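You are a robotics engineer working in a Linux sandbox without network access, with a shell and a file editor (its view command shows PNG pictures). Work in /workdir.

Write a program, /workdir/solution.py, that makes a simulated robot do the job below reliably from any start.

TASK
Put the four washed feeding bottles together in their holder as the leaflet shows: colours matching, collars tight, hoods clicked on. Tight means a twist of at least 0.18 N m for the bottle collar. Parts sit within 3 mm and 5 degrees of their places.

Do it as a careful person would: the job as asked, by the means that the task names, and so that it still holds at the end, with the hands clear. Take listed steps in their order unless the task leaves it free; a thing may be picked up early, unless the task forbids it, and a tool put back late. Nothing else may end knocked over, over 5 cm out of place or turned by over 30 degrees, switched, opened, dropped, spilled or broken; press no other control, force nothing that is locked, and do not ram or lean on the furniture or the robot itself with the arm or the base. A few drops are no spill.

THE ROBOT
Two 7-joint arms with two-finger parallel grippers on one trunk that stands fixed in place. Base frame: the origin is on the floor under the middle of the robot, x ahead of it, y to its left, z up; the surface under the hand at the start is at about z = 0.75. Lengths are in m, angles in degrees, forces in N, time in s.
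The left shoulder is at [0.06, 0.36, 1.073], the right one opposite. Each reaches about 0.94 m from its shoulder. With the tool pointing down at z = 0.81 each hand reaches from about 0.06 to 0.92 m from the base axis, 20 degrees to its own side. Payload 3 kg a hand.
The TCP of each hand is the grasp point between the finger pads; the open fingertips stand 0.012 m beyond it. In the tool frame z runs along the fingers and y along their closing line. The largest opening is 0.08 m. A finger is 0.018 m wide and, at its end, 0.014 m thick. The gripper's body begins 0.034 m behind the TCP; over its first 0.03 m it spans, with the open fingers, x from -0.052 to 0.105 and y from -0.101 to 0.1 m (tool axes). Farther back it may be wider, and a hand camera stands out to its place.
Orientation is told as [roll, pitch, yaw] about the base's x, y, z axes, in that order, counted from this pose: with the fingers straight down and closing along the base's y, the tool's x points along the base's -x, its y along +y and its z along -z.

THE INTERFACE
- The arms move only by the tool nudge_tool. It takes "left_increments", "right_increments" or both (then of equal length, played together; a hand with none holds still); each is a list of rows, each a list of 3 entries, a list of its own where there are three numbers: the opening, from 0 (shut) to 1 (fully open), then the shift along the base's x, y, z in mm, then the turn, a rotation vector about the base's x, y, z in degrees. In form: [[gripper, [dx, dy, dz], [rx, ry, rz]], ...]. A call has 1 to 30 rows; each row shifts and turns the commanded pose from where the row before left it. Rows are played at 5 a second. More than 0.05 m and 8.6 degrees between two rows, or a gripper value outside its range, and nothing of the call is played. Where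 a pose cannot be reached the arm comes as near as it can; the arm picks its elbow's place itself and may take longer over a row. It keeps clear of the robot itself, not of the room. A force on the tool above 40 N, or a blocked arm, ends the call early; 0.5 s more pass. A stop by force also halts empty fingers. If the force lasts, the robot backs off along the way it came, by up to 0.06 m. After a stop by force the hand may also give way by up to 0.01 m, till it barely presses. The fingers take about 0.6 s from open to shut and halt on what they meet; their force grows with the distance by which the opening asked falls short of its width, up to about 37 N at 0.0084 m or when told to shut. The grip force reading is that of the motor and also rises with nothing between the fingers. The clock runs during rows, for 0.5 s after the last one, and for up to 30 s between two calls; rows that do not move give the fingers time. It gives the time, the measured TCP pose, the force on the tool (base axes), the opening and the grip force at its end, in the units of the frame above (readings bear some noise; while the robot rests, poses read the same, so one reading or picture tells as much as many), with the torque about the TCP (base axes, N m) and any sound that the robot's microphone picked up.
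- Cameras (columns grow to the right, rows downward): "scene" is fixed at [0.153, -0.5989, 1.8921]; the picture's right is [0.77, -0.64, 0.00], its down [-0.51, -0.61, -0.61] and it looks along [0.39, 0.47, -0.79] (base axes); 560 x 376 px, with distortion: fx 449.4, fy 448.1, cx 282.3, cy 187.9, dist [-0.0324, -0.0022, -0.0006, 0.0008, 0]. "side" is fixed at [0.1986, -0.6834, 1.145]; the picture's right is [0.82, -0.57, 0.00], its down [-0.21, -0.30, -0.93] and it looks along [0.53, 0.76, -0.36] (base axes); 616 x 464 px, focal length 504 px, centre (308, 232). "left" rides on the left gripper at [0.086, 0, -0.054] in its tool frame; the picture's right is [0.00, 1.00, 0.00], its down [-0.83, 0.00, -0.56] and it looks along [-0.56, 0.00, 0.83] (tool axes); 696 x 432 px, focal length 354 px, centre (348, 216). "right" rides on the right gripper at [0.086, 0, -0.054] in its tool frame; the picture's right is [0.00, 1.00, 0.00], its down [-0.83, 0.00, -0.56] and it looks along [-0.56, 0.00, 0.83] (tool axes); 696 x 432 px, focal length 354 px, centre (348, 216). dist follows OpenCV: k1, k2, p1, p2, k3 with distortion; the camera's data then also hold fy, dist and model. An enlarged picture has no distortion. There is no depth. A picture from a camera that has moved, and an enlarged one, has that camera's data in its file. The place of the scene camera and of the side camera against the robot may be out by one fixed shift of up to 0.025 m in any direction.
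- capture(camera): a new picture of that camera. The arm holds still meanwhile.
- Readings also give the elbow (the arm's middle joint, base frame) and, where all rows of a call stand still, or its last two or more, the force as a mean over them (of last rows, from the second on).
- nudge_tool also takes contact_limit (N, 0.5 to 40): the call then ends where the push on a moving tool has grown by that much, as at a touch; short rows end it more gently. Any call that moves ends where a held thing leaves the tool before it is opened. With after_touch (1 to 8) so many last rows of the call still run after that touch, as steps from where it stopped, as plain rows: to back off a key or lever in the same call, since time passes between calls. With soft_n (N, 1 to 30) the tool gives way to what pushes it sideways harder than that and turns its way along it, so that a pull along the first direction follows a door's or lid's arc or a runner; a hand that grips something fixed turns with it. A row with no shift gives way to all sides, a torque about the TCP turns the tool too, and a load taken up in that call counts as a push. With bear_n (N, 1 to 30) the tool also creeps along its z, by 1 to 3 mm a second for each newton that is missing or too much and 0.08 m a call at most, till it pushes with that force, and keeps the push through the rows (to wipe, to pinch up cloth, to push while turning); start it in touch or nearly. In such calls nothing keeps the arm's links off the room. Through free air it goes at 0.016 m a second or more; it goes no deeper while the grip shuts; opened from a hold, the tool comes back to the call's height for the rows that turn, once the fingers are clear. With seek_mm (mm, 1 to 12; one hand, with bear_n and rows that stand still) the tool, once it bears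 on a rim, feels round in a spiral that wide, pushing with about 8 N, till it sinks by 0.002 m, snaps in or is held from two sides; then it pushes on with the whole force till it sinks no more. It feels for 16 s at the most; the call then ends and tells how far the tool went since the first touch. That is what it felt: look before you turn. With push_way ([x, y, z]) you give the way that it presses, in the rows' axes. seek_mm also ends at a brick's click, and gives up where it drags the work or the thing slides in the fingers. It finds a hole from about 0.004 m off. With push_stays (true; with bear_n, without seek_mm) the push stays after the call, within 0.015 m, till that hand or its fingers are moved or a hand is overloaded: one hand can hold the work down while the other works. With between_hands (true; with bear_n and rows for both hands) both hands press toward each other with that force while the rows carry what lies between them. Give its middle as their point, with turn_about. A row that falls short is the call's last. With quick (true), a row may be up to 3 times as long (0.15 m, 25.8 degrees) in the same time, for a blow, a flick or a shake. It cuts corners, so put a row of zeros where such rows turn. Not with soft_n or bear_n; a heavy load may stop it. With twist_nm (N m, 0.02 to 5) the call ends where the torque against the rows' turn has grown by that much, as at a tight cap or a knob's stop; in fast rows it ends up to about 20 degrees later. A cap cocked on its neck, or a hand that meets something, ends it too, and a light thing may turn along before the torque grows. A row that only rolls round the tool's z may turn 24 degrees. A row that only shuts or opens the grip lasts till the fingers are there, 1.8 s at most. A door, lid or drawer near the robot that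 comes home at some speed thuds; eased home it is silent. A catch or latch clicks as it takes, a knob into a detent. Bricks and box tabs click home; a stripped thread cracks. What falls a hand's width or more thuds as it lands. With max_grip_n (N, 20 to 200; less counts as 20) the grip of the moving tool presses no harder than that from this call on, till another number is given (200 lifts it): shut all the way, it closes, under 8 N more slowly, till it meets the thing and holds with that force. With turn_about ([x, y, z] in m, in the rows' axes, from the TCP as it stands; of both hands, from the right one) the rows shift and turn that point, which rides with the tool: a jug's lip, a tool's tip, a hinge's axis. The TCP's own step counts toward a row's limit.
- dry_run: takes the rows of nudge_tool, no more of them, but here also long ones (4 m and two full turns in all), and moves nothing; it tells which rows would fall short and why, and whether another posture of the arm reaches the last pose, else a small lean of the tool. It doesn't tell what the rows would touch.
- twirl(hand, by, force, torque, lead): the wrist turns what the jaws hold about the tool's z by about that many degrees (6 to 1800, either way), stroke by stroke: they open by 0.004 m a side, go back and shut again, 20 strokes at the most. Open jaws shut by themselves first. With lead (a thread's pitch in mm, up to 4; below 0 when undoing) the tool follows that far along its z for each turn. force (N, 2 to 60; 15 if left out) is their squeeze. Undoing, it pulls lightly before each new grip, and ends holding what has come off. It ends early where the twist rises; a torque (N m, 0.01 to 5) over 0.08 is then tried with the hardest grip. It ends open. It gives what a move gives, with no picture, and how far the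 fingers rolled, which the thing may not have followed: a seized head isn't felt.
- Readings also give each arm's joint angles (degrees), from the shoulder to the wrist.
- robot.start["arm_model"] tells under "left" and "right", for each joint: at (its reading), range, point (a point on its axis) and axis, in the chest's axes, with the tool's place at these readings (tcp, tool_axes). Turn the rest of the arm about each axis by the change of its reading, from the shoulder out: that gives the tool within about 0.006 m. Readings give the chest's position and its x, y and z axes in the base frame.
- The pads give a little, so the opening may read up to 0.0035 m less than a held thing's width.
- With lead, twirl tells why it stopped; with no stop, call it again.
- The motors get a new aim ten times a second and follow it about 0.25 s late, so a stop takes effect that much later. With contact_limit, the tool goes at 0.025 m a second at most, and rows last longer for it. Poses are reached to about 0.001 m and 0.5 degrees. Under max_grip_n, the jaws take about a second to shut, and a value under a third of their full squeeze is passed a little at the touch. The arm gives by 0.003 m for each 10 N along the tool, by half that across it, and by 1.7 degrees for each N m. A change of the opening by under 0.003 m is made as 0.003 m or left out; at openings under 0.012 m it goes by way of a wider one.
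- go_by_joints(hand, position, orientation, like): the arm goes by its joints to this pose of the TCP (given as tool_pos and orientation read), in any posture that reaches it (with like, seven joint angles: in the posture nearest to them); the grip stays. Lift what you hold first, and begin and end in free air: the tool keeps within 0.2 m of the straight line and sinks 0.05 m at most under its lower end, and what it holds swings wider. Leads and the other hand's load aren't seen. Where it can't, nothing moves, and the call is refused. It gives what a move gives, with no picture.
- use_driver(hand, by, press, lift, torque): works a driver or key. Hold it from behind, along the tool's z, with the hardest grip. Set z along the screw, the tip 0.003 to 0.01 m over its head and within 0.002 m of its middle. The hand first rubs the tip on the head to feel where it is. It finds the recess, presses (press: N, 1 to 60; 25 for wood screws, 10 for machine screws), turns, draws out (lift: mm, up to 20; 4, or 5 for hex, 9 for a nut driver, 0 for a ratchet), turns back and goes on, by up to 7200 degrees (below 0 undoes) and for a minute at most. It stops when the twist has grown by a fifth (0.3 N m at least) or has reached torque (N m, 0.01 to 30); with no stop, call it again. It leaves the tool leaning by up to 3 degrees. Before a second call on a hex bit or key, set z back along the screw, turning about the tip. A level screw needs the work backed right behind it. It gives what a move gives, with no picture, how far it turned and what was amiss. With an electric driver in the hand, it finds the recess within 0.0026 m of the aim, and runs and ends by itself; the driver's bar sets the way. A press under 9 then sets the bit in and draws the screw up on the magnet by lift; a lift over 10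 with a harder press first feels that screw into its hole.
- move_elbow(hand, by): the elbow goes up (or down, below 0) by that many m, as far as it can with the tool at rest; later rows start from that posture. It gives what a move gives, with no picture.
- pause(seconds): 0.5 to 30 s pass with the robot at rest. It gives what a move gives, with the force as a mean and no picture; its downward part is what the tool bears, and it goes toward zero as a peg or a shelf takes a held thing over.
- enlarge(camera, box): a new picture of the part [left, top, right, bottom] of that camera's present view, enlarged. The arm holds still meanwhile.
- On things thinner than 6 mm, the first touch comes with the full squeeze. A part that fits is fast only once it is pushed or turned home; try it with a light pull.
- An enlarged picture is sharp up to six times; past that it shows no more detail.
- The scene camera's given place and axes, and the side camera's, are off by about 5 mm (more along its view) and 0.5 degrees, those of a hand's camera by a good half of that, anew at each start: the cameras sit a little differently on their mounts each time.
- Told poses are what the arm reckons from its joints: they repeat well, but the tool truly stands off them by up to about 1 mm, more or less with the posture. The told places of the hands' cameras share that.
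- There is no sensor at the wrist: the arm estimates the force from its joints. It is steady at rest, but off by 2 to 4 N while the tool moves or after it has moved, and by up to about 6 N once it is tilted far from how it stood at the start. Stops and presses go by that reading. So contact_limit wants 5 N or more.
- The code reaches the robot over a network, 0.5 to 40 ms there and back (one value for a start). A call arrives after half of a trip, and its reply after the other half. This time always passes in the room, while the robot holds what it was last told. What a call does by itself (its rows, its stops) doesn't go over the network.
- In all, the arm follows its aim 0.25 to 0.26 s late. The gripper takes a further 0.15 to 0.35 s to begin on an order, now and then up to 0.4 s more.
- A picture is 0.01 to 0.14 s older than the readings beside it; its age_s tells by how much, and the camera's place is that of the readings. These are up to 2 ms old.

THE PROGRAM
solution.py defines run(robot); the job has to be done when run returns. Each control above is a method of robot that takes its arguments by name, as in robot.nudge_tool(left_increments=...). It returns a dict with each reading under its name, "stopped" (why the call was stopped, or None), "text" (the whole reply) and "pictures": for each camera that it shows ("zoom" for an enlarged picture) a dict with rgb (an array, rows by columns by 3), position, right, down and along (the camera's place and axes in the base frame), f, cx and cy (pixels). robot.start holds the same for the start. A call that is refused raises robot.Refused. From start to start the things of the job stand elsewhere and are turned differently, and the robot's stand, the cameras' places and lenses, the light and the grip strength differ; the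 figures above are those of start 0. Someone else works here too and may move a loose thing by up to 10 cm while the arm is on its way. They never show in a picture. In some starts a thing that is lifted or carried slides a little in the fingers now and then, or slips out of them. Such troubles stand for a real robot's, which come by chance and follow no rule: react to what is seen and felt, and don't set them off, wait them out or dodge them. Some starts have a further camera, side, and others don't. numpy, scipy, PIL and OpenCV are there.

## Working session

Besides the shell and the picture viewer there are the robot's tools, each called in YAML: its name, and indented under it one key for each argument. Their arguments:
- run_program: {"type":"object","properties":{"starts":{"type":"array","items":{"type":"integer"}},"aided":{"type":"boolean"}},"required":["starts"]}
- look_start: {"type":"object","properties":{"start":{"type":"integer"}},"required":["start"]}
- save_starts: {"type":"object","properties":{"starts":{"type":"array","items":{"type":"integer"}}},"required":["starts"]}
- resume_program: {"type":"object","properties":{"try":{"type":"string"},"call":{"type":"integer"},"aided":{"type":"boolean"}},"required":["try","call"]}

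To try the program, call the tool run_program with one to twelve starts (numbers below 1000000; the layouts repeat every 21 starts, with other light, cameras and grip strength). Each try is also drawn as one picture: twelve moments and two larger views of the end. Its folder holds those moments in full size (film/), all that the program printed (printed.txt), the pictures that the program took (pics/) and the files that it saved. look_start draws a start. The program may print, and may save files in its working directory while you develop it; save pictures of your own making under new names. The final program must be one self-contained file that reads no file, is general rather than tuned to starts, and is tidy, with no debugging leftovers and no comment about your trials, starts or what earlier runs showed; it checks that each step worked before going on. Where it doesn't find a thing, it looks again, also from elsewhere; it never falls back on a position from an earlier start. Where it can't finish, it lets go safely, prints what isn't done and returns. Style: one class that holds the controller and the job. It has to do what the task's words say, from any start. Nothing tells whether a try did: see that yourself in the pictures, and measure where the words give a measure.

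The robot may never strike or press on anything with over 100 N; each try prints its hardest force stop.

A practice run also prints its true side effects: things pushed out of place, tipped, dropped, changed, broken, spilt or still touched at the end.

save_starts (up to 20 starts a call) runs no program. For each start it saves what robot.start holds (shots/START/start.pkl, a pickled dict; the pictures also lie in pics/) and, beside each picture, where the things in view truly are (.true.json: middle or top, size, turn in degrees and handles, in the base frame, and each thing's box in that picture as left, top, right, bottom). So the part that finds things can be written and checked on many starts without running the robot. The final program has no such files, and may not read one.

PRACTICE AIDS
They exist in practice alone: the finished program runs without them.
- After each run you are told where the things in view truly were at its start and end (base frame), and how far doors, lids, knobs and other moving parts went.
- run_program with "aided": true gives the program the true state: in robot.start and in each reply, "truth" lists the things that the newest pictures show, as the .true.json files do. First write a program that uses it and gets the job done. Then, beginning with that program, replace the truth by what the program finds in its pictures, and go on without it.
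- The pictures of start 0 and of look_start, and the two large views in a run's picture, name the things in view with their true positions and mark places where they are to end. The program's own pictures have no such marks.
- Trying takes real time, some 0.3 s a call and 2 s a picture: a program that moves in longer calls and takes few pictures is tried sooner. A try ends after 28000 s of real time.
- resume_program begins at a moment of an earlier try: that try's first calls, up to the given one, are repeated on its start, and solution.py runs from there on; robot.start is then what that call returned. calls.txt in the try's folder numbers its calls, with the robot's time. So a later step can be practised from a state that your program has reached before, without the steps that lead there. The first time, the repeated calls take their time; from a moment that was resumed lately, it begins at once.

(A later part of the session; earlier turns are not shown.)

```bash
cd /workdir; cat src/c_planning.py; cat dev/logging_tail.py; cat src/build.py; cat dev/rp.py
```

```text
STEPS = ('bottle', 'tube', 'teat', 'collar', 'hood')
SEATS = {'bottle': 0, 'tube': .046, 'teat': .115, 'collar': .101, 'hood': .1145}     # heights above the ring's foot
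THREAD = .0055                              # how far a collar goes down its thread
FLANGE = .067                               # height of a vent tube's flange, on which it pivots when it lies
PARK = np.array([.35, .39, 1.15])           # where the left hand waits, the right one opposite
HOVER = .07                                 # height over a grip from which the hand looks at it
COLLAR_GRIP = .1215                         # TCP height above the ring's foot at which the palm clears the teat
SIDE_POSTURE = np.radians([8, 40, 1, 109, -139, 66, -16])       # of an arm that holds a bottle from the side


def make_grip(low, first, last, width, ask, skew=0):
    """A way to take a part, in mm: how low on its axis the pads may go, the stretch that they bear on, the width
    there and the opening to ask for. With a skew (degrees) the closing pads swing the part into line."""
    return Record(low=low * MM, stretch=np.arange(first, last) * MM, width=width * MM, ask=ask * MM,
                  clear=(width + 12 + 2 * abs(skew)) * MM, skew=np.radians(skew))


GRIPS = {'ring': [make_grip(5, 0, 24, 58.6, 0)],
         'bottle': [make_grip(low, 10, 87, 50, 0) for low in (74, 24)],
         'tube': [make_grip(71, 69, 81, 15, 0), make_grip(28, 0, 60, 8, 0),
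                  *[make_grip(0, 0, 60, 8, 0, skew) for skew in (0, 24, -24)]],
         'teat': [make_grip(4.6, 3, 17, 25, 21.5)],
         'collar': [make_grip(2.5, 0, 13, 49.2, 0)],
         'hood': [make_grip(8, 0, 27, 48.6, 46.5)]}


def fits(grip, opening):
    """Whether the fingers may have the part at this opening. A soft part may be squashed."""
    return (-np.inf if grip.ask else -5.5 * MM) < opening - grip.width < 5.5 * MM


def holds_of(kind):
    """The ways in which a part may sit between the pads: its base point and axis in the tool frame.
    A makeshift hold serves only to move the part to where it can be taken better."""
    holds = []
    for grip in GRIPS[kind]:
        for slant in np.radians([-90, -75, 75, 90] if grip.skew else np.arange(-135, 136, 15)):
            a = np.array([np.sin(slant), 0, -np.cos(slant)])
            p = -a * (grip.low + MM * (12 * abs(a[2]) + 9 * abs(a[0])))
            swung = turn(grip.skew * UP) @ a
            holds.append(Record(kind=kind, grip=grip, a=swung, p=p + FLANGE * (a - swung), makeshift=grip.low == 0))
            if kind in ('collar', 'hood') and -.8 < a[2] < -.6:      # by the pads' corners, for a part at arm's length
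                holds.append(Record(kind=kind, grip=grip, a=a, p=p + 6.5 * MM * unit(UP - a[2] * a), makeshift=True))
    return holds


HOLDS = {kind: holds_of(kind) for kind in GRIPS}


def hand_balls(opening, hold=None):
    """The hand and what it holds as balls in the tool frame: rows of x, y, z and radius. The pads come first."""
    half = opening / MM / 2
    balls = [(x, s * (half + y), z, 0) for z in (12, 3, -6) for x in (-9, 0, 9) for y in (0, 14) for s in (1, -1)]
    balls += [(x, s * (half + y), z, 0) for y, z in ((4, -15), (18, -15), (4, -25), (22, -25), (26, -33))
              for x in (-10, 0, 10) for s in (1, -1)]
    for y in np.linspace(-94, 94, 14):
        side = np.interp(abs(y), [60, 94], [22, 16])
        balls += [(x, y, -42, 8) for x in np.linspace(-side, side, 4)]
        balls += [(x, y, z, 8) for x in np.linspace(-side, side, 2 + (abs(y) > 90)) for z in (-58, -75, -92)]
    balls += [(-40, y, z, 12) for y in (-6, 6) for z in (-53, -68, -82)]
    balls += [(91, y, -60, 17) for y in (-6, 6)] + [(74, 0, -69, 8), (58, 0, -77, 8), (42, 0, -86, 8)]
    balls += [(x, y, -125, 28) for x in (-10, 10) for y in (-62, 62)] + [(0, 0, z, 45) for z in (-140, -170, -200, -230)]
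    balls = np.array(balls) * MM
    if hold:
        shape = SHAPES[hold.kind]
        heights = np.linspace(0, shape.height, 2 + int(shape.height / shape.radius))
        balls = np.vstack([balls, np.c_[hold.p + np.outer(heights, hold.a), np.full(len(heights), shape.radius)]])
    return balls


def wrist_balls():
    """Balls in the tool frame round all places where the wrist may be."""
    return np.c_[.12 * heading(np.radians(np.arange(0, 360, 30))) - .207 * UP, np.full(12, .055)]


def placed(balls, p, R):
    """The centres of the balls for rows of tool poses."""
    return p[:, None] + balls[:, :3] @ R.swapaxes(1, 2)


def clearance(centres, radii, things, lifts=(0,)):
    """For rows of balls, raised by each of the lifts: their least distance from the things, up to 3 cm."""
    gap = np.full(len(centres), .03)
    for thing in things:
        near = np.nonzero(gap_to(thing, centres) - radii < .03)
        for lift in lifts:
            np.minimum.at(gap, near[0], gap_to(thing, centres[near] + lift * UP) - radii[near[1]])
    return gap


def headroom(centres, radii, floor):
    """For rows of balls: their least height over the table and the mats."""
    return np.min(centres[..., 2] - radii - floor_under(floor, centres), 1)


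def tool_poses(hold, goal, R, floor):
    """Tool poses all round the goal that put the hold onto it, the first nearest to R, with the fingertips kept
    off the table; and how far each was raised for that."""
    lying, now = abs(goal.a[2]) < .5, R @ hold.a
    R = turn(lying * (np.arctan2(goal.a[1], goal.a[0]) - np.arctan2(now[1], now[0])) * UP) @ R
    angles = np.radians(np.r_[0:12, -12:0] * (4 if lying else 15))
    R = turn(np.outer(angles, goal.a)) @ least_turn(R @ hold.a, goal.a) @ R
    p = goal.p - R @ hold.p
    tips = np.vstack([hand_balls(opening)[:12] for opening in (hold.grip.clear, hold.grip.width)])
    raised = np.maximum(2 * MM - headroom(placed(tips, p, R), 0, floor), 0)
    return p + np.outer(raised, UP), R, raised


def pad_contact(grip, part, p, R):
    """For rows of tool poses: along what length the pads would bear on the part."""
    line = (part.p + np.outer(grip.stretch, part.a) - p[:, None]) @ R
    return MM * np.sum((np.abs(line[..., 0]) < 8.5 * MM) & (np.abs(line[..., 2] - 3 * MM) < 8.5 * MM), 1)


def strain(arm, p, R, things, seed=None):
    """For rows of tool poses: a cost that grows near the arm's limits, infinite where the arm can't come down
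    to the pose or its wrist meets something."""
    q, reached = inverse(arm, np.vstack([p, p + .12 * UP]), np.vstack([R, R]), seed)
    centres, radii = forearm_balls(arm, q[:len(p)])
    gap = np.minimum(clearance(centres, radii, things), np.min(centres[..., 2] - radii, 1) - MAT)
    room = np.degrees(np.minimum(q - arm.limits[:, 0] - np.radians([0, 0, 0, 23, 0, 0, 0]), arm.limits[:, 1] - q)).min(1)
    folded = np.maximum(.3 - np.min([stretch(arm, p + lift * UP, R) for lift in (0, .1, .2)], 0), 0)
    cost = 8 / room.reshape(2, -1).min(0) + (folded / .02) ** 2 + (6 * MM / np.maximum(gap, MM)) ** 2
    return np.where((gap > 2 * MM) & reached.reshape(2, -1).all(0), cost, np.inf)


def rate(arm, p, R, opening, things, own, floor, seed=None):
    """For rows of tool poses that the hand comes straight down to: their cost, infinite where it can't be done.
    The own things are those that it works on, and may come closer to."""
    balls, cost, lifts = hand_balls(opening), np.full(len(p), np.inf), (0, .01, .022, .036, .052, .07)
    centres, radii = placed(balls, p, R), balls[:, 3]
    gap = np.minimum(clearance(centres, radii, things, lifts), clearance(centres, radii, own, lifts) + 6 * MM)
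    gap = np.minimum(gap, 4 * headroom(centres, radii, floor))
    free = gap > 1.2 * MM
    if free.any():
        cost[free] = 10 * MM / gap[free] + strain(arm, p[free], R[free], things + own, seed)
    return cost


def screened(goal, p, R, things):
    """For rows of tool poses: what share of the goal the camera misses while the hand hovers over the pose."""
    eyes = (p + HOVER * UP + R @ CAMERA)[:, None]
    ways = goal.p + np.outer([.1, .5, .9], goal.a * SHAPES[goal.kind].height) - eyes
    lines = eyes[:, None] + ways[:, :, None] * np.linspace(.05, .9, 14)[:, None]
    blocked = clearance(lines.reshape(-1, 14, 3), np.zeros(14), things).reshape(-1, 3) < 3 * MM
    return np.mean(blocked | (np.sum(unit(ways) * (R @ SIGHT)[:, None], 2) < np.cos(np.radians(29))), 1)


def approaches(arm, holds, goal, things, own, floor, R=DOWNWARD):
    """For each hold: the tool poses all round the goal, and their costs."""
    p, R, raised = (np.array(column) for column in zip(*[tool_poses(hold, goal, R, floor) for hold in holds]))
    tilt, cost = tilt_of(-R[..., 2]), np.full(raised.shape, np.inf)
    fair = (tilt < 78) & (np.linalg.norm(p - arm.point[1], axis=2) < 1)
    for grip in GRIPS[goal.kind]:
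        rows = fair & np.array([hold.grip is grip for hold in holds])[:, None]
        rows[rows] = (raised[rows] == 0) | (pad_contact(grip, goal, p[rows], R[rows]) > 4.5 * MM)
        if rows.any():
            cost[rows] = rate(arm, p[rows], R[rows], grip.clear, things, own, floor)
    rows = cost < np.inf
    cost[rows] += 5 * screened(goal, p[rows], R[rows], things) ** 2
    crossing = np.maximum(-arm.side * p[..., 1] - .1, 0)
    crowding = np.maximum(.3 - np.linalg.norm((p - .15 * R[..., 2] - PARK * [1, -arm.side, 1])[..., :2], axis=2), 0)
    return p, R, cost + (tilt / 40) ** 2 + raised / (3 * MM) + crossing / .1 + (crowding / .03) ** 2


def rolls(tube, things):
    """Ways to roll a lying tube round its tip, by pushing its flange with the shut fingers from high enough to
    clear the blocks: the tool poses along the push, and the tube as it lies then."""
    start, reach = np.arctan2(tube.a[1], tube.a[0]), FLANGE * np.hypot(*tube.a[:2])
    for angle in (-.9, -.6, .6, .9) if tube.kind == 'tube' and tube.a[2] < .5 else ():
        headings = start + np.linspace(0, angle, 6)
        flanges = tube.p + reach * heading(headings) + FLANGE * tube.a[2] * UP
        if clearance(flanges[1:, None], np.array([.015]), things).min() > 0:
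            rolled = make_part(tube.kind, tube.colour, tube.p, turn(angle * UP) @ tube.a)
            for ahead, (yaw, lead) in product((-.007, 0, .007), ((0, .034), (90, .029), (180, .034), (270, .029))):
                p = flanges + ahead * heading(headings) - lead * heading(headings + np.sign(angle) * np.pi / 2)
                yield at_height(p[:, :2], BLOCK_TOP - .029), tool_axes(np.degrees(headings) + yaw), rolled


def side_poses(stack, angles):
    """Poses of the hand that holds a bottle from the side, coming along these headings (degrees)."""
    R = tool_axes(angles + 180, 87)
    return at_height(stack[1 if len(stack) > 1 else 0].p[:2] - 4 * MM * R[:, :2, 2], stack[0].p[2] + .052), R


def stance(arms, stacks, colour, things, floor):
    """How one hand best holds a bottle from the side while the other turns its collar: the cost, that hand and
    its heading."""
    row = stacks[COLOURS[0]][0].p - stacks[COLOURS[-1]][0].p
    angles = np.degrees(np.arctan2(-row[0], row[1])) + np.array([0., -3, 3, -6, 6])
    side, own, best = side_poses(stacks[colour], angles), sum(stacks.values(), []), (np.inf, None, None)
    top = np.tile(stacks[colour][0].p + COLLAR_GRIP * UP, (2 * len(angles), 1)), tool_axes(np.r_[angles + 192, angles + 168])
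    for hand in SIDE:
        steady, turning = arms[hand], arms[OTHER[hand]]
        cost = strain(turning, *top, []).reshape(2, -1).max(0)
        if cost.min() < np.inf:
            cost += rate(steady, *side, .066, things, own, floor, SIDE_POSTURE)
        if cost.min() < np.inf:
            below, radii = forearm_balls(steady, inverse(steady, *side, SIDE_POSTURE)[0])
            above = forearm_balls(turning, inverse(turning, *top)[0][:len(angles)])[0]
            gap = np.min(np.linalg.norm(below[:, None] - above[:, :, None], axis=3) - radii - radii[:, None], (1, 2))
            cost += (.015 / np.maximum(gap, MM)) ** 2
        if cost.min() < best[0]:
            best = cost.min(), hand, angles[cost.argmin()]
    return best


def plate_outline(rings):
    """Points round the edge of the holder's plate."""
    plate, angle = holder_base(rings), np.linspace(0, 2 * np.pi, 24, endpoint=False)
    circle = .04 * np.c_[np.cos(angle), np.sin(angle), 0 * angle]
    return plate.p + np.vstack([circle + [0, y, 0] for y in np.linspace(-.113, .113, 9)]) @ plate.axes


def work_room(rings):
    """The space round the holder and in front of it that the hands need, as a box."""
    plate = holder_base(rings)
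    return make_box(plate.p - .12 * plate.axes[0], plate.axes, (.22, .22, .1))


def stack_up(ring, kinds):
    """A ring with these parts in their places."""
    return [ring] + [make_part(kind, TINTS.get(kind, ring.colour), ring.p + SEATS[kind] * UP) for kind in kinds]


def holder_shift(arms, rings, loose, fixtures, floor):
    """The least slide and turn of the holder after which both hands can work on every bottle, or None."""
    centre, moves = np.mean([ring.p for ring in rings], 0), []
    for shift in at_height(grid((0, 0), 4, 1).reshape(-1, 2) / 100, 0):
        moves += [(shift, twist * UP) for twist in np.radians(np.arange(-20, 21, 4)) if np.linalg.norm(shift) < .042]
    moves.sort(key=lambda move: np.hypot(np.linalg.norm(move[0]), .12 * move[1][2]))
    rim, order, best = plate_outline(rings), list(COLOURS), (np.inf, None)
    room = min(8 * MM, clearance(rim[None], np.zeros(len(rim)), loose + fixtures)[0] - MM)
    for shift, twist in moves:
        path = np.array([centre + s * shift + (rim - centre) @ turn(s * twist).T for s in (.5, 1)])
        if (clearance(path, np.zeros(len(rim)), loose + fixtures).min() < room
                or np.sum(floor_under(floor, path[1]) > TABLE) > np.sum(floor_under(floor, rim) > TABLE)):
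            continue
        stacks = {ring.colour: stack_up(make_part('ring', ring.colour, ring.p), ('bottle', 'teat')) for ring in rings}
        shift_parts(sum(stacks.values(), []), shift, twist, centre)
        worst = 0
        for colour in order:
            worst = max(worst, stance(arms, stacks, colour, fixtures, floor)[0])
            if worst >= best[0]:
                order.sort(key=lambda other: other != colour)
                break
        else:
            best = worst, (shift, twist)
            if worst < 2.2:
                break
    return best[1]


def free_spots(floor, things, near, radius):
    """Places of bare table with room for a thing of this radius, the nearest to a point first."""
    room = ndimage.distance_transform_edt(floor.bare)[::10, ::10] * 2 * MM
    points = at_height(floor.xy[::10, ::10][room > radius + .015], TABLE)
    points = points[clearance(points[:, None] + .02 * UP, np.array([radius]), things) > .025]
    spots = []
    for point in points[np.argsort(np.linalg.norm(points - near, axis=1))]:
        if len(spots) < 14 and all(np.linalg.norm(point - spot) > .05 for spot in spots):
            spots.append(point)
    return spots


def resting(part, spot, tilt, angle):
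    """The part as it would rest on the table with its middle over the spot, its top tilted toward a heading."""
    a = heading(np.float64(angle)) * np.sin(np.radians(tilt)) + UP * np.cos(np.radians(tilt))
    base = spot - a * [1, 1, 0] * SHAPES[part.kind].height / 2 + UP * depth_below(part.kind, a)
    return make_part(part.kind, part.colour, base, a)


# ================= development logging =================
import pickle, time, traceback, os
np.set_printoptions(precision=4, suppress=True, linewidth=200)
_J = Record(job=None, n=0, calls=0, quiet=0, t0=time.time(), worst={})
import builtins
def print(*a):
    line = ' '.join(map(str, a))
    with open('log.txt', 'a') as f: f.write(line + '\n')
    if line.startswith(('Setback', 'Not done', 'All four', 'The hands', 'Traceback')): builtins.print((_t() + ' ' + line)[:130])
def _t(): return f"[{_J.calls} t{_J.job.state['clock']:.0f}]"
def _d(p): return f"{p.kind}/{p.colour} {(p.p / MM).round(1)} t{tilt_of(p.a):.0f} q{p.quality:.2f}"
def _draw(v, parts, name):
    im = np.clip(v.rgb * v.lens.gain, 0, 255).astype(np.uint8)
    for p in parts:
        if p.kind == 'box': continue
        P, N, T, s = outline(p, v.eye, max(1.5 * MM, np.linalg.norm(p.p - v.eye) / 70)); k = ~hidden(P, v.eye, [o for o in parts if o is not p and o.kind != 'box'])
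        for (x, y), f in zip(project(v, P[k]), s[k]):
            if abs(x) < 3000 and abs(y) < 3000: cv2.circle(im, (int(x * 16), int(y * 16)), 12, (255, 0, 0) if f else (0, 255, 255), -1, cv2.LINE_AA, 4)
    cv2.putText(im, name, (4, 16), 0, .55, (255, 0, 255), 2)
    cv2.imwrite(f'v_{name}.jpg', im[..., ::-1], [cv2.IMWRITE_JPEG_QUALITY, 80])
class _Counted:
    def __init__(s, r): s.r = r; s.start = r.start; s.Refused = r.Refused
    def __getattr__(s, n):
        def f(**k):
            _J.calls += 1; r = getattr(s.r, n)(**k)
            _J.text = r['text']
            if r.get('truth'): _J.truth = r['truth']
            if n not in ('capture', 'dry_run'):
                with open('trace.txt', 'a') as f: f.write(f"{_J.calls} {n} {r['clock']:.1f} " + ' | '.join(' '.join(str(r[h + c]) for c in ('_tool_pos', '_orientation', '_joint angles', '_elbow', '_force', '_torque', '_gripper_width', '_grasp_force')) for h in SIDE if h + '_increments' in k or k.get('hand') == h) + '\n')
            return r
        return f
def _truth(p):
    T = [t for t in getattr(_J, 'truth', []) if {'bottle': 'feeding', 'ring': 'xx'}.get(p.kind, p.kind) in t['name']]
    if not T: return ''
    t = min(T, key=lambda t: np.linalg.norm(middle(p) - t['centre'])); e = (middle(p) - t['centre']) / MM
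    return f" ERR {e.round(1)} tilt {t['tilt']}" if np.linalg.norm(e) < 25 else ''
class Logged(BottleAssembly):
    def __init__(s, robot):
        super().__init__(_Counted(robot)); _J.job = s; s.last = None; s.inhand = []
    def call(s, control, **k):
        st = super().call(control, **k)
        if st or s.state.get('heard'):
            h = k.get('hand') or [h for h in SIDE if h + '_increments' in k][0]
            print(_t(), '   stop', (st or '')[:130].split('; the comm')[0], s.state.get('heard'), s.state[h + '_tool_pos'], 'F', s.state[h + '_force'], 'w', s.state[h + '_gripper_width'])
        return st
    def flush(s):
        if s.last:
            v, name = s.last; s.last = None; _draw(v, s.loose + sum(s.stacks.values(), []) + s.inhand, name); s.inhand = []
    def play(s, hand, steps, **k):
        s.flush(); r = super().play(hand, steps, **k)
        if 'bear_n' in k: print(_t(), '   bear', k, s.state[hand + '_tool_pos'], 'F', s.state[hand + '_force'], 'w', s.state[hand + '_gripper_width'], [l[:200] for l in s.state['text'].split('\n') if not l.startswith(('left', 'right', 'chest', 'clock', 'truth'))] if 'seek_mm' in k else '')
        return r
    def look(s, hand):
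        v = super().look(hand); v.n = _J.calls; v.hand = hand; s.last = v, f'{_J.calls:04d}'
        _J.views[v.n] = (hand, v.tool, v.opening); return v
    def get_bearings(s):
        s.bearings = getattr(s, 'bearings', 0) + 1
        if s.bearings > 6 or time.time() - _J.t0 > 4200: raise KeyboardInterrupt
        super().get_bearings()
    def tour(s):
        s.views = super().tour(); return s.views
    def survey(s):
        t = time.process_time(); super().survey()
        print(_t(), 'SURVEY', s.centre(), len(s.fixtures) - 3, 'blocks; wanted', s.wanted(), f'cpu {time.process_time() - t:.0f}', [(l.shift / MM).round(1) for l in s.lenses.values()])
        print('   weak:', [_d(p) + f' s{getattr(p, "score", 0):.2f}' for p in s.loose if p.quality < .35 or getattr(p, 'score', 1) < .65])
        for v in s.views: _draw(v, s.loose + sum(s.stacks.values(), []), f'{v.n:04d}')
        s.last = None; s.dump()
    def dump(s):
        pickle.dump({k: v for k, v in vars(s).items() if k not in ('robot', 'state', 'views', 'last', 'inhand', 'floor') and not callable(v)}, open(f'state_{_J.calls:04d}.pkl', 'wb'))
        if _J.floor is not s.floor: pickle.dump(s.floor, open(f'floor_{_J.calls:04d}.pkl', 'wb')); _J.floor = s.floor
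        pickle.dump(_J.views, open('views.pkl', 'wb'))
    def next_step(s):
        s.flush(); s.dump(); print(_t(), 'STEP', s.left_to_do()[0][0], f'wall {time.time() - _J.t0:.0f} cpu {time.process_time():.0f}')
        try: super().next_step()
        except Exception: s.flush(); s.dump(); print(_t(), 'FAILED'); raise
    def close_on(s, hand, hold, part):
        was = middle(part); print(_t(), ' take', hand, _d(part), f'slant {np.degrees(np.arctan2(hold.a[0], -hold.a[2])):.0f} w{hold.grip.width}')
        try: super().close_on(hand, hold, part)
        finally: print(_t(), '   seen', _d(part), 'moved', ((middle(part) - was) / MM).round(1), _truth(part), 'tool', s.state[hand + '_orientation'], 'w', s.state[hand + '_gripper_width'], s.state[hand + '_grasp_force'])
    def check_held(s, hand, view):
        h = s.held[hand]; p, a = h.p, h.a; global fit_held; keep = fit_held; got = []
        def spy(*k): got.append(keep(*k)); s.inhand = [got[0]]; return got[0]
        fit_held = spy
        try: part = super().check_held(hand, view)
        except RuntimeError: print(_t(), '   lost', _d(got[0]), view.opening, s.state[hand + '_grasp_force']); raise
        finally: fit_held = keep
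        part.quality = got[0].quality
        print(_t(), f'   held d{((h.p - p) / MM).round(1)} da{np.degrees(np.cross(a, h.a)).round(1)} q{part.quality:.2f} w{view.opening} f{s.state[hand + "_grasp_force"]}', _truth(part)); return part
    def follow_stack(s, colour, view, around=()):
        k = s.stacks[colour]; was = k[len(k) > 1].p; p = super().follow_stack(colour, view, around)
        print(_t(), f'   stack {colour} {(p / MM).round(1)} d{((p - was) / MM).round(1)} off-ring {((p - k[0].p) / MM).round(1)[:2]} q', [round(float(x.quality), 2) for x in k], _truth(k[len(k) > 1])); return p
    def descend(s, hand, p, R):
        r = super().descend(hand, p, R); print(_t(), f'   down {((s.pose(hand)[0] - p) / MM).round(1)} F', s.state[hand + '_force'], f'tilt {tilt_of(-R[:, 2]):.0f}'); return r
    def check_seated(s, hand, part, colour):
        try: super().check_seated(hand, part, colour)
        finally: print(_t(), '   seated', _d(part), 'off', ((part.p - s.seat(part.kind, colour).p) / MM).round(1), _truth(part))
    def settle(s, hand, p, R):
        try: super().settle(hand, p, R)
        except RuntimeError: print(_t(), '   SHORT', p, Rotation.from_matrix(R @ DOWNWARD).as_euler('xyz', degrees=True).round(), s.state[hand + '_tool_pos'], s.state[hand + '_orientation'], s.state[hand + '_joint angles']); raise
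    def reaches(s, hand, poses):
        r = super().reaches(hand, poses)
        if not r: print(_t(), '   DRY', hand, poses[-1][0], Rotation.from_matrix(poses[-1][1] @ DOWNWARD).as_euler('xyz', degrees=True).round(), _J.text[:260])
        return r
    def change_posture(s, hand, *a):
        was = s.state[hand + '_joint angles']; super().change_posture(hand, *a); print(_t(), '   posture', hand, was, s.state[hand + '_joint angles'])
    def set_down(s, hand, rest):
        print(_t(), ' set down', _d(rest)); super().set_down(hand, rest)
    def make_room(s):
        c = s.centre(); super().make_room(); print(_t(), 'ROOM', ((s.centre() - c) / MM).round(1), [round(float(stance(s.arms, {k: stack_up(v[0], ('bottle', 'teat')) for k, v in s.stacks.items()}, c, s.fixtures, s.floor)[0]), 1) for c in COLOURS])
    def twist(s, hand):
        log, play = [], s.play
        def spy(*a, **k):
            r = play(*a, **k); log.append((s.state[hand + '_torque'][2], s.state[OTHER[hand] + '_torque'][2])); return r
        log.append((s.state[hand + '_torque'][2], s.state[OTHER[hand] + '_torque'][2])); s.play = spy
        try: r = super().twist(hand)
        finally: del s.play
        print(_t(), '   twist', hand, r, log, 'F', s.state[hand + '_force'], s.state[OTHER[hand] + '_force'], s.state[OTHER[hand] + '_joint angles']); return r
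class Short(Logged):
    def left_to_do(s): return [x for x in super().left_to_do() if x[1] == s.only]
    def mount(s, kind):
        last = s.hold_costs(s.seat(kind, s.only)) + [np.inf if hold.makeshift else 0 for hold in HOLDS[kind]]
        part, first = min([(p, s.hold_costs(p)) for p in s.loose if p.kind == kind and p.colour == TINTS.get(kind, s.only)], key=lambda x: np.min(x[1] + last))
        if first.min() == np.inf: s.make_way(part)
        elif np.min(first + last) < 14: s.insert(s.take(part, first + last), s.only)
        else: s.shift(part, *s.resting_place(part, first, last))
    def tighten(s):
        rest = set(COLOURS) - {s.only}; s.tight |= rest
        try: super().tighten()
        finally: s.tight -= rest
    def clear_front(s):
        rest = set(COLOURS) - {s.only}; s.tight |= rest
        try: super().clear_front()
        finally: s.tight -= rest
def run(robot):
    _J.views = {}; _J.floor = None
    job = Logged(robot)
    if os.path.exists('/workdir/dev/SHORT'):
        job = Short(robot); job.only = COLOURS[int(robot.start['right_tool_pos'][0] * 1e4) % 4]; print('ONLY', job.only, os.getcwd())
    if os.path.exists('/workdir/dev/SURVEY_ONLY'):
        job.let_go_safely(); job.survey()
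        if job.wanted(): job.survey()
        try: exec(open('/workdir/dev/SURVEY_ONLY').read(), globals() | {'job': job})
        except Exception: print(traceback.format_exc())
        job.flush()
        pickle.dump(getattr(_J, 'truth', None), open('truth.pkl', 'wb')); print(_t(), 'END', f'wall {time.time() - _J.t0:.0f} cpu {time.process_time():.0f}'); return
    if RESUME:
        import glob
        for f in sorted(glob.glob(f'/workdir/runs/{RESUME[0]}/state_*.pkl')):
            if int(f[-8:-4]) <= RESUME[1]: vars(job).update(pickle.load(open(f, 'rb')))
        floors = [f for f in sorted(glob.glob(f'/workdir/runs/{RESUME[0]}/floor_*.pkl')) if int(f[-8:-4]) <= RESUME[1]]
        job.floor = pickle.load(open(floors[-1], 'rb')) if floors else pickle.load(open('/tmp/scene105.pkl', 'rb'))[3]
        _J.calls = RESUME[1]
        for k, n in enumerate(('let_go_safely', 'survey')):
            def once(k=k, n=n): delattr(job, n)
            setattr(job, n, once)
    try: job.run()
    except (Exception, KeyboardInterrupt): print(traceback.format_exc())
    job.flush(); job.dump(); print(_t(), 'END', f'wall {time.time() - _J.t0:.0f} cpu {time.process_time():.0f}')
import sys
parts=[open(f'/workdir/src/{f}.py').read().strip('\n') for f in('head','a_geometry','b_vision','c_planning','d_job')]
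text=parts[0]+'\n\n'+'\n\n\n'.join(parts[1:])+'\n'
if sys.argv[1:2]==['dev']:
    text+=f"\nRESUME = {(sys.argv[2],int(sys.argv[3])) if sys.argv[2:] else None}\n"+open('/workdir/dev/logging_tail.py').read()
open('/workdir/solution.py','w').write(text); compile(text,'solution.py','exec'); print(text.count('\n'),'lines')
import sys,os; os.environ['OMP_NUM_THREADS']=os.environ['OPENBLAS_NUM_THREADS']='1'
sys.path.insert(0,'/workdir/dev')
from vt import *
import json,copy
def state(run,call):
    S={}
    for f in sorted(glob.glob(f'/workdir/runs/{run}/state_*.pkl')):
        if int(f[-8:-4])<=call: S.update(pickle.load(open(f,'rb')))
    if 'floor' not in S:
        F=[f for f in sorted(glob.glob(f'/workdir/runs/{run}/floor_*.pkl')) if int(f[-8:-4])<=call]
        S['floor']=pickle.load(open(F[-1],'rb')) if F else pickle.load(open(f"/tmp/scene{105+int(run.split('start')[1])%21}.pkl",'rb'))[3]
    return Record(**S)
def view(run,call,S=None):
    S=S or state(run,call); V=pickle.load(open(f'/workdir/runs/{run}/views.pkl','rb'))
    caps=[int(l.split()[0]) for l in open(f'/workdir/runs/{run}/calls.txt') if l.split()[-1]=='capture']
    pics=[f for f in sorted(glob.glob(f'/workdir/runs/{run}/pics/*.png'),key=lambda f:int(f.split('/')[-1].split('_')[0])) if not f.split('/')[-1].startswith('000')]
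    f=pics[caps.index(call)-len(caps)]; P=json.load(open(f[:-3]+'json')); P['rgb']=cv2.imread(f)[...,::-1].copy()
    hand,tool,opening=V[call]; v=make_view(P,S.lenses[hand],tool,opening); v.hand=hand; return v
def things(S):
    R=[s[0] for s in S.stacks.values()]
    return S.loose+S.fixtures+sum(S.stacks.values(),[])+[holder_base(R)]
def nearest(S,p,kind=None): return min([x for x in S.loose if kind in(None,x.kind)],key=lambda x:np.linalg.norm(x.p[:2]-p[:2]))
def d(p): return f"{p.kind}/{p.colour} {(p.p / MM).round(1)} t{tilt_of(p.a):.1f} q{p.quality:.2f}"
def show(ims,n=2,scale=1): sheet(ims,'/tmp/a.png',n,scale)
exec(compile(open('/workdir/src/d_job.py').read(),'/workdir/src/d_job.py','exec'))
def job(run,call):
    j=BottleAssembly.__new__(BottleAssembly); vars(j).update(vars(state(run,call))); return j
```

```bash
cd /workdir; cat src/b_vision.py | sed -n 1,330p
```

```text
TABLE, MAT, PLATE = .750, .758, .760        # heights of the table top, the mats and the holder's plate
BLOCK_TOP, BLOCK_PITCH = .826, .08          # height and spacing of the drying blocks
RING_PITCH = .0782                          # spacing of the holder's rings
LEAFLET = .416, .31, np.radians(60)         # its width, length and lean
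COLOURS = ('pink', 'blue', 'yellow', 'green')
TINTS = {'tube': 'white', 'teat': 'amber'}  # the parts that fit any bottle
CAMERA = np.array([.086, 0, -.054])         # the hand camera's place and line of sight in the tool frame
SIGHT = np.array([-.563, 0, .826])

# Every part is round: its section as (radius, height) in mm, and the tilts at which it may be found.
SECTIONS = {
    'ring': [(26, 0), (29.2, 0), (29.3, 24), (26, 24)],
    'bottle': [(0, 0), (23, 0), (24.9, 2.5), (24.9, 87.2), (23.9, 89.4), (18.5, 96), (18.5, 112), (14.8, 112), (14.8, 96),
               (22.9, 86), (22.9, 2), (0, 2)],
    'tube': [(0, 0), (4, 0), (4, 60), (12, 60), (14.5, 66), (17.5, 66), (17.5, 69), (7.5, 69), (7.5, 80.6), (6, 82), (0, 82)],
    'teat': [(0, 0), (18, 0), (18, 2.9), (12.5, 2.9), (12.5, 16.2), (11.6, 18), (5.8, 24.2), (5.3, 26), (5.7, 33),
             (4.7, 35.2), (2.3, 36.8), (0, 37.5)],
    'collar': [(0, 0), (24.6, 0), (24.6, 13), (21.6, 13), (21.6, 18.7), (20.6, 20), (13, 20), (13, 1), (0, 1)],
    'hood': [(22.5, 0), (24.3, 0), (24.3, 27), (16.3, 44.8), (13.2, 46.7), (0, 46.7), (0, 45), (15, 44), (22.5, 27)],
}
TILTS = {'bottle': [0, 20, 45, 65, 90, 180], 'tube': [0, 78], 'teat': [0, 22, 112], 'collar': [0, 15, 90, 180],
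         'hood': [0, 15, 90, 115, 180]}
LYING = {'bottle': 90, 'tube': 78, 'teat': 112, 'collar': 90, 'hood': 90}
FLOORS = {('ring', 0): [PLATE], ('tube', 0): [TABLE, MAT, MAT + 8 * MM], ('tube', 78): [TABLE, MAT]}

# Edges of a finger pad that the hand camera sees: both ends in mm from the pad's middle, and the way outward.
PAD_EDGES = [((9, 2, 9.1), (9, 8, 9.1), (0, 0, 1)), ((9, 9.25, -4), (9, 9.25, 7), (0, 1, 0)),
             ((-8.8, 3, -5.7), (-8.8, 7.5, -5.7), (-1, 0, 0)), ((-7, 8.4, -5.7), (6, 8.4, -5.7), (0, 1, 0))]

# For each colour: its range of hue, its least saturation, and the mix of L, a, b and chroma that is higher
# on such a part than around it.
PALETTE = {'pink': (310, 376, .15, (0, 1, -.3, 0)), 'blue': (200, 275, .13, (0, 0, -1, 0)),
           'green': (68, 160, .17, (0, -1, 0, 0)), 'yellow': (35, 62, .4, (0, -.3, 1, 0)),
           'amber': (27, 46, .38, (0, .5, 1, 0)), 'white': (0, 0, .25, (.45, 0, 0, -.3))}


def make_shape(section):
    corners = np.array(section, float) * MM
    sides = np.roll(corners, -1, 0) - corners
    solid = np.zeros((int(corners[:, 1].max() * 1e4) + 21, int(corners[:, 0].max() * 1e4) + 11), np.uint8)
    cv2.fillPoly(solid, [np.round(corners * 1e4 + [0, 10]).astype(np.int32)], 1)
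    body = np.zeros((600, 300), np.uint8)
    cv2.fillPoly(body, [np.round(corners / MM + [0, 200]).astype(np.int32)], 1)
    body = np.maximum.accumulate(body[:, ::-1], 1)[:, ::-1]
    gap = cv2.distanceTransform(1 - body, cv2.DIST_L2, 5) - cv2.distanceTransform(body.copy(), cv2.DIST_L2, 5)
    return Record(corners=corners, sides=sides, normals=unit(np.c_[sides[:, 1], -sides[:, 0]]), gap=gap * MM,
                  solid=cv2.erode(solid, np.ones((5, 5), np.uint8)) > 0, radius=corners[:, 0].max(),
                  height=corners[:, 1].max(), probes={})


SHAPES = {kind: make_shape(section) for kind, section in SECTIONS.items()}


def make_part(kind, colour, base, axis=UP):
    return Record(kind=kind, colour=colour, p=np.array(base, float), a=unit(axis), squash=np.eye(3), quality=0.)


def make_box(centre, axes, half):
    points = centre + lattice(-np.array(half), half, 7) @ axes
    return Record(kind='box', p=np.array(centre), axes=axes, half=np.array(half), points=points)


def lattice(low, high, count=2):
    """Evenly spaced points that fill a box; by default its corners."""
    return np.array(np.meshgrid(*np.linspace(low, high, count).T)).reshape(3, -1).T


def without(things, parts):
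    return [thing for thing in things if all(thing is not part for part in parts)]


def middle(part):
    return part.p + part.a * SHAPES[part.kind].height / 2


def depth_below(kind, a):
    """How far a part with this axis reaches down from its base point."""
    r, z = SHAPES[kind].corners.T
    return np.max(r * np.hypot(a[..., :1], a[..., 1:2]) - z * a[..., 2:], axis=-1)


def gap_to(part, points):
    """Distance of points from the surface of a part or box, below zero inside it."""
    d = points - part.p
    if part.kind == 'box':
        beyond = np.abs(d @ part.axes.T) - part.half
        return np.linalg.norm(np.maximum(beyond, 0), axis=-1) + np.minimum(beyond.max(-1), 0)
    z = d @ part.a
    r = np.sqrt(np.maximum(np.einsum('...i,...i', d, d) - z * z, 0))
    return SHAPES[part.kind].gap[np.clip(z / MM + 200.5, 0, 599).astype(int), np.minimum(r / MM + .5, 299).astype(int)]


def pierces(shape, points, ways, steps):
    """Whether rays in a part's own frame pass through its material."""
    Q = points[:, None] + ways[:, None] * steps[..., None]
    r = np.minimum(np.hypot(Q[..., 0], Q[..., 1]) * 1e4, shape.solid.shape[1] - 1).astype(int)
    return shape.solid[np.clip(Q[..., 2] * 1e4 + 10, 0, shape.solid.shape[0] - 1).astype(int), r].any(1)


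def contour(shape, out, up, spacing):
    """The edges of a shape seen from (out, 0, up): points, tangents, normals, and which lie on its silhouette."""
    rows = []
    for (r, z), side, before, after in zip(shape.corners, shape.sides, np.roll(shape.normals, 1, 0), shape.normals):
        count = int(2 * np.pi * r / spacing)
        angle = (np.arange(count) + .5) * 2 * np.pi / max(count, 1)
        lit0, lit1 = (n[0] * (out * np.cos(angle) - r) + n[1] * (up - z) > 0 for n in (before, after))
        rim = (lit0 != lit1) & (before[0] * after[1] > before[1] * after[0])
        keep = rim | (lit0 & lit1 & (before @ after < .8))
        rows.append(np.broadcast_arrays(r, z, angle[keep], *unit(before + after), 0, rim[keep]))
        grazing = (after[0] * r - after[1] * (up - z)) / (after[0] * out + 1e-12)
        if after[0] > .05 and abs(grazing) < 1:
            count = round(np.linalg.norm(side) / spacing)
            s = (np.arange(count) + .5) / max(count, 1)
            rows += [np.broadcast_arrays(r + s * side[0], z + s * side[1], sign * np.arccos(grazing), *after, 1, 1)
                     for sign in (1, -1)]
    r, z, angle, nr, nz, straight, rim = np.hstack(rows)
    c, s = np.cos(angle), np.sin(angle)
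    P, N = np.c_[r * c, r * s, z], np.c_[nr * c, nr * s, nz]
    T = np.where(straight[:, None] > 0, np.c_[-nz * c, -nz * s, nr], np.c_[-s, c, 0 * c])
    ways = unit([out, 0, up] - P)
    steps = np.r_[np.arange(.8, 6, .7), np.arange(6, 30, 1.5), np.arange(30, 1e3 * shape.height + 25, 3)] * MM
    seen = ~pierces(shape, P, ways, steps)
    P, T, N, ways = P[seen], T[seen], N[seen], ways[seen]
    outward = unit(np.cross(T, ways))
    return P, outward * np.sign(np.sum(outward * N, 1))[:, None], T, (rim[seen] > 0) & ~pierces(shape, P, -ways, steps)


def facing(a, to_eye):
    """Axes of a part with z along a and x toward the eye, as rows."""
    x = unit(to_eye - np.sum(to_eye * a, -1, keepdims=True) * a + 1e-9)
    return np.stack([x, np.cross(a, x), a], -2)


def outline(part, eye, spacing):
    """The part's edges as seen from the eye, in the base frame."""
    axes = facing(part.a, eye - part.p)
    out, _, up = axes @ (eye - part.p)
    P, N, T, silhouette = contour(SHAPES[part.kind], out, up, spacing)
    return part.p + P @ axes @ part.squash, N @ axes, T @ axes, silhouette


def hidden(points, eye, parts):
    """Which points lie behind one of the parts or boxes."""
    behind, ways, far = np.zeros(len(points), bool), unit(eye - points), np.linalg.norm(eye - points, axis=1)
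    for part in parts:
        if part.kind == 'box':
            ends = [(k * part.half - (points - part.p) @ part.axes.T) / (ways @ part.axes.T + 1e-9) for k in (-1, 1)]
            behind |= np.maximum(np.min(ends, 0).max(1), MM) < np.minimum(np.max(ends, 0).min(1), far)
            continue
        shape, to_part = SHAPES[part.kind], middle(part) - points
        along, size = np.sum(to_part * ways, 1), np.hypot(shape.radius, shape.height / 2)
        near = (np.linalg.norm(to_part - along[:, None] * ways, axis=1) < size) & (along > -size) & (along < far + size)
        if near.any():
            axes = np.vstack([across(part.a), part.a]).T
            steps = np.clip(along[near, None] + np.arange(-size, size, 1.5 * MM), 1.5 * MM, far[near, None])
            behind[near] |= pierces(shape, (points[near] - part.p) @ axes, ways[near] @ axes, steps)
    return behind


def make_view(picture, lens, tool, opening):
    """A picture of a hand camera, with the colour balance and mounting error in lens, taken at this tool pose."""
    rgb = picture['rgb']
    if picture.get('dist') is not None:
        K = np.array([[picture['f'], 0, picture['cx']], [0, picture.get('fy', picture['f']), picture['cy']], [0, 0, 1]])
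        rgb = cv2.undistort(rgb, K, np.array(picture['dist']), None, K + np.diag([0, K[0, 0] - K[1, 1], 0]))
    view = Record(rgb=rgb, lens=lens, tool=tool, opening=opening, f=picture['f'], told=np.array(picture['position']),
                  centre=np.array([picture['cx'], picture['cy']]) - .5,
                  told_axes=turn(rotvec(np.array([picture['right'], picture['down'], picture['along']]))))
    develop(view)
    return view


def develop(view):
    """Work out what follows from a view's picture and lens."""
    rgb = cv2.GaussianBlur(view.rgb.astype(np.float32) / 255 * view.lens.gain.astype(np.float32), (0, 0), .8).clip(0, 1)
    view.lab, view.hsv, view.tint = cv2.cvtColor(rgb, cv2.COLOR_RGB2Lab), cv2.cvtColor(rgb, cv2.COLOR_RGB2HSV), [None]
    aim(view)
    view.clear = np.zeros(rgb.shape[:2], np.uint8)
    view.clear[3:-3, 3:-3] = 1
    for sign in (1, -1):
        pad = lattice([-11, -.5, -11], [11, 15.5, 14])
        for finger in (pad, np.vstack([lattice([-11, 8, -9], [11, 16, -8]), lattice([-12, 8, -34], [12, 29, -27])])):
            points = (finger * MM + [0, view.opening / 2, 0]) * [1, sign, 1]
            blot(view.clear, view, view.tool[0] + points @ view.tool[1].T)


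def aim(view):
    view.eye = view.told + view.lens.shift @ view.told_axes
    view.axes = turn(-view.lens.twist) @ view.told_axes


def project(view, points):
    Q = (points - view.eye) @ view.axes.T
    return Q[..., :2] / np.maximum(Q[..., 2:], .01) * view.f + view.centre


def blot(mask, view, points):
    ahead = points[(points - view.eye) @ view.axes[2] > .02]
    if len(ahead):
        cv2.fillConvexPoly(mask, cv2.convexHull(np.round(project(view, ahead)).astype(np.int32)), 0)


def sample(image, pixels, smooth=cv2.INTER_NEAREST):
    """The image's values at these pixels, zero outside it."""
    flat = pixels.reshape(-1, 2).astype(np.float32)
    padded = np.vstack([flat, np.zeros((-len(flat) % 1024 + 1024, 2), np.float32)]).reshape(-1, 1024, 2)
    values = cv2.remap(image, padded, None, smooth).reshape(-1, *image.shape[2:])
    return values[:len(flat)].reshape(pixels.shape[:-1] + image.shape[2:])


def colour_map(view, colour):
    """For each pixel: the colour's strength, and whether its hue and saturation fit."""
    if view.tint[0] != colour:
        low, high, least, mix = PALETTE[colour]
        hue, saturation, _ = cv2.split(view.hsv)
        strength = np.dstack([view.lab, np.hypot(view.lab[..., 1], view.lab[..., 2])]) @ np.float32(mix)
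        fits = ((hue - low) % 360 < high - low) & (saturation > least) if high else saturation < least
        view.tint = colour, np.dstack([strength, fits.astype(np.float32)])
    return view.tint[1]


def unexplained(view, parts):
    """Mask of the pixels that show neither the fingers nor one of the parts or boxes."""
    mask = view.clear.copy()
    angle = np.linspace(0, 2 * np.pi, 16, endpoint=False)
    for part in parts:
        if part.kind == 'box':
            blot(mask, view, part.points)
            continue
        circle = np.c_[np.cos(angle), np.sin(angle)] @ across(part.a)
        rims = [part.p + z * part.a + r * circle for r, z in SHAPES[part.kind].corners]
        for first, second in zip(rims, rims[1:]):
            blot(mask, view, np.vstack([first, second]))
    return mask


def probes(shape, elevation, distance):
    """Pairs of points just inside and outside a shape's silhouette, counted from its middle."""
    if (elevation, distance) not in shape.probes:
        angle, far = np.radians(elevation * 8 + 4), .1 * 1.5 ** distance
        P, N, _, silhouette = contour(shape, far * np.sin(angle), far * np.cos(angle) + shape.height / 2, 2 * MM)
        pick = np.flatnonzero(silhouette)
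        pick = pick[np.linspace(0, len(pick) - 1, 48).astype(int)]
        P = P[pick] - UP * shape.height / 2
        shape.probes[elevation, distance] = np.float32(np.vstack([P - 2 * MM * N[pick], P + 2 * MM * N[pick]]))
    return shape.probes[elevation, distance]


def match(kind, colour, views, masks, middles, axes):
    """For rows of poses: how well a silhouette of that colour shows there, from 0 to 1."""
    total, seen = np.zeros(len(middles)), np.full(len(middles), .25)
    for view, mask in zip(views, masks):
        image = np.dstack([colour_map(view, colour), mask.astype(np.float32)])
        to_eye = view.eye - middles
        far = np.linalg.norm(to_eye, axis=1)
        pixels = project(view, middles)
        inside = np.all(np.abs(pixels - view.centre) < view.centre + 10, 1)
        elevation = np.minimum(np.degrees(np.arccos(np.clip(np.sum(to_eye * axes, 1) / far, -1, 1))) // 8, 21)
        group = np.where(inside, elevation * 10 + np.round(np.log(far / .1) / np.log(1.5)).clip(0, 5), -1).astype(int)
        for key in np.unique(group[inside]):
            rows = group == key
            Q = probes(SHAPES[kind], *divmod(key, 10)) @ np.float32(facing(axes[rows], to_eye[rows]) @ view.axes.T)
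            Q -= np.float32(to_eye[rows] @ view.axes.T)[:, None]
            inner, outer = np.split(sample(image, Q[..., :2] / Q[..., 2:] * view.f + np.float32(view.centre)), 2, 1)
            visible = inner[..., 2] * outer[..., 2]
            total[rows] += np.mean(visible * inner[..., 1] * np.clip((inner[..., 0] - outer[..., 0]) / 10, 0, 1), 1)
            seen[rows] += np.mean(visible, 1)
    return total / seen


def grid(centre, reach, step):
    x, y = (np.arange(-r, r + step / 2, step) for r in np.broadcast_to(reach, 2))
    return np.stack(np.meshgrid(x + centre[0], y + centre[1], indexing='ij'), -1)


def at_height(xy, z):
    return np.concatenate([xy, np.full(xy.shape[:-1] + (1,), z)], -1)


def mosaic(views, masks, images, points):
    """The mean over the views of what their images show at these points, and how many views see each."""
    total = count = 0
    for view, mask, image in zip(views, masks, images):
        values = sample(np.dstack([image * mask, mask]).astype(np.float32), project(view, points))
        total, count = total + values[..., 0], count + values[..., 1]
    return total / np.maximum(count, 1), count


def standing_out(view, colour):
    """Where a patch of the colour, no bigger than a part, stands out from what lies around it."""
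    strength, fits = cv2.split(colour_map(view, colour))
    size = int(view.f * (.045 if colour in ('white', 'amber') else .075) / max(view.eye[2] - MAT, .1))
    return fits * (cv2.morphologyEx(strength, cv2.MORPH_TOPHAT, np.ones((size, size), np.uint8)) > 7)


def climb(kind, colour, views, masks, centre, axis):
    """The part that matches best near a pose, with its score."""
    random, half = np.random.default_rng(0), SHAPES[kind].height / 2
    for size in (4, 3, 2, 1.5, 1):
        steps = random.normal(size=(120, 6)) * size * (random.random((120, 6)) < .6)
        steps[0] = 0
        steps[:, 2] *= len(views) > 1
        middles = centre + steps[:, :3] * MM
        axes = unit(axis + steps[:, 3:] * (kind != 'ring') * MM / max(half, .02))
        scores = match(kind, colour, views, masks, middles, axes)
        centre, axis = middles[scores.argmax()], axes[scores.argmax()]
    part = make_part(kind, colour, centre - axis * half, axis)
    part.score = scores.max()
    return part


def search(kind, colour, views, masks, centre, reach, tilts=(0,), count=1, known=()):
    """For each tilt, the likeliest parts of this kind and colour that rest on the table within reach of the centre."""
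    shape, xy, found = SHAPES[kind], grid(centre, reach, 3 * MM), []
    patches = [standing_out(view, colour) for view in views]
    for tilt in tilts:
        turns = max(1, round(np.sin(np.radians(tilt)) * (12 + shape.height * 300)))
        ways = unit(heading(np.arange(turns) * 2 * np.pi / turns) * np.sin(np.radians(tilt)) + UP * np.cos(np.radians(tilt)))
        for floor in FLOORS.get((kind, tilt), [TABLE + 4 * MM]):
            points = at_height(xy, floor + depth_below(kind, ways[0]) + ways[0, 2] * shape.height / 2)
            thick = UP * 27 * MM * (kind == 'tube' and not tilt)
            share, seen = mosaic(views, masks, patches, points + thick)
            width = 3 if kind == 'tube' and tilt else 17 if kind in ('ring', 'collar') else int(shape.radius / 3e-3)
            share = cv2.blur(share * (seen > 0), (width, width))
            for other in known:
                share[gap_to(other, points) < .3 * shape.radius * (kind != 'tube')] = 0
            cells = points[share > max(.08, np.sort(share, None)[-min(share.size, 1200 if tilt else 4000)])]
            middles, axes = np.repeat(cells, turns, 0), np.tile(ways, (len(cells), 1))
            scores = match(kind, colour, views, masks, middles, axes)
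            for _ in range(count):
```

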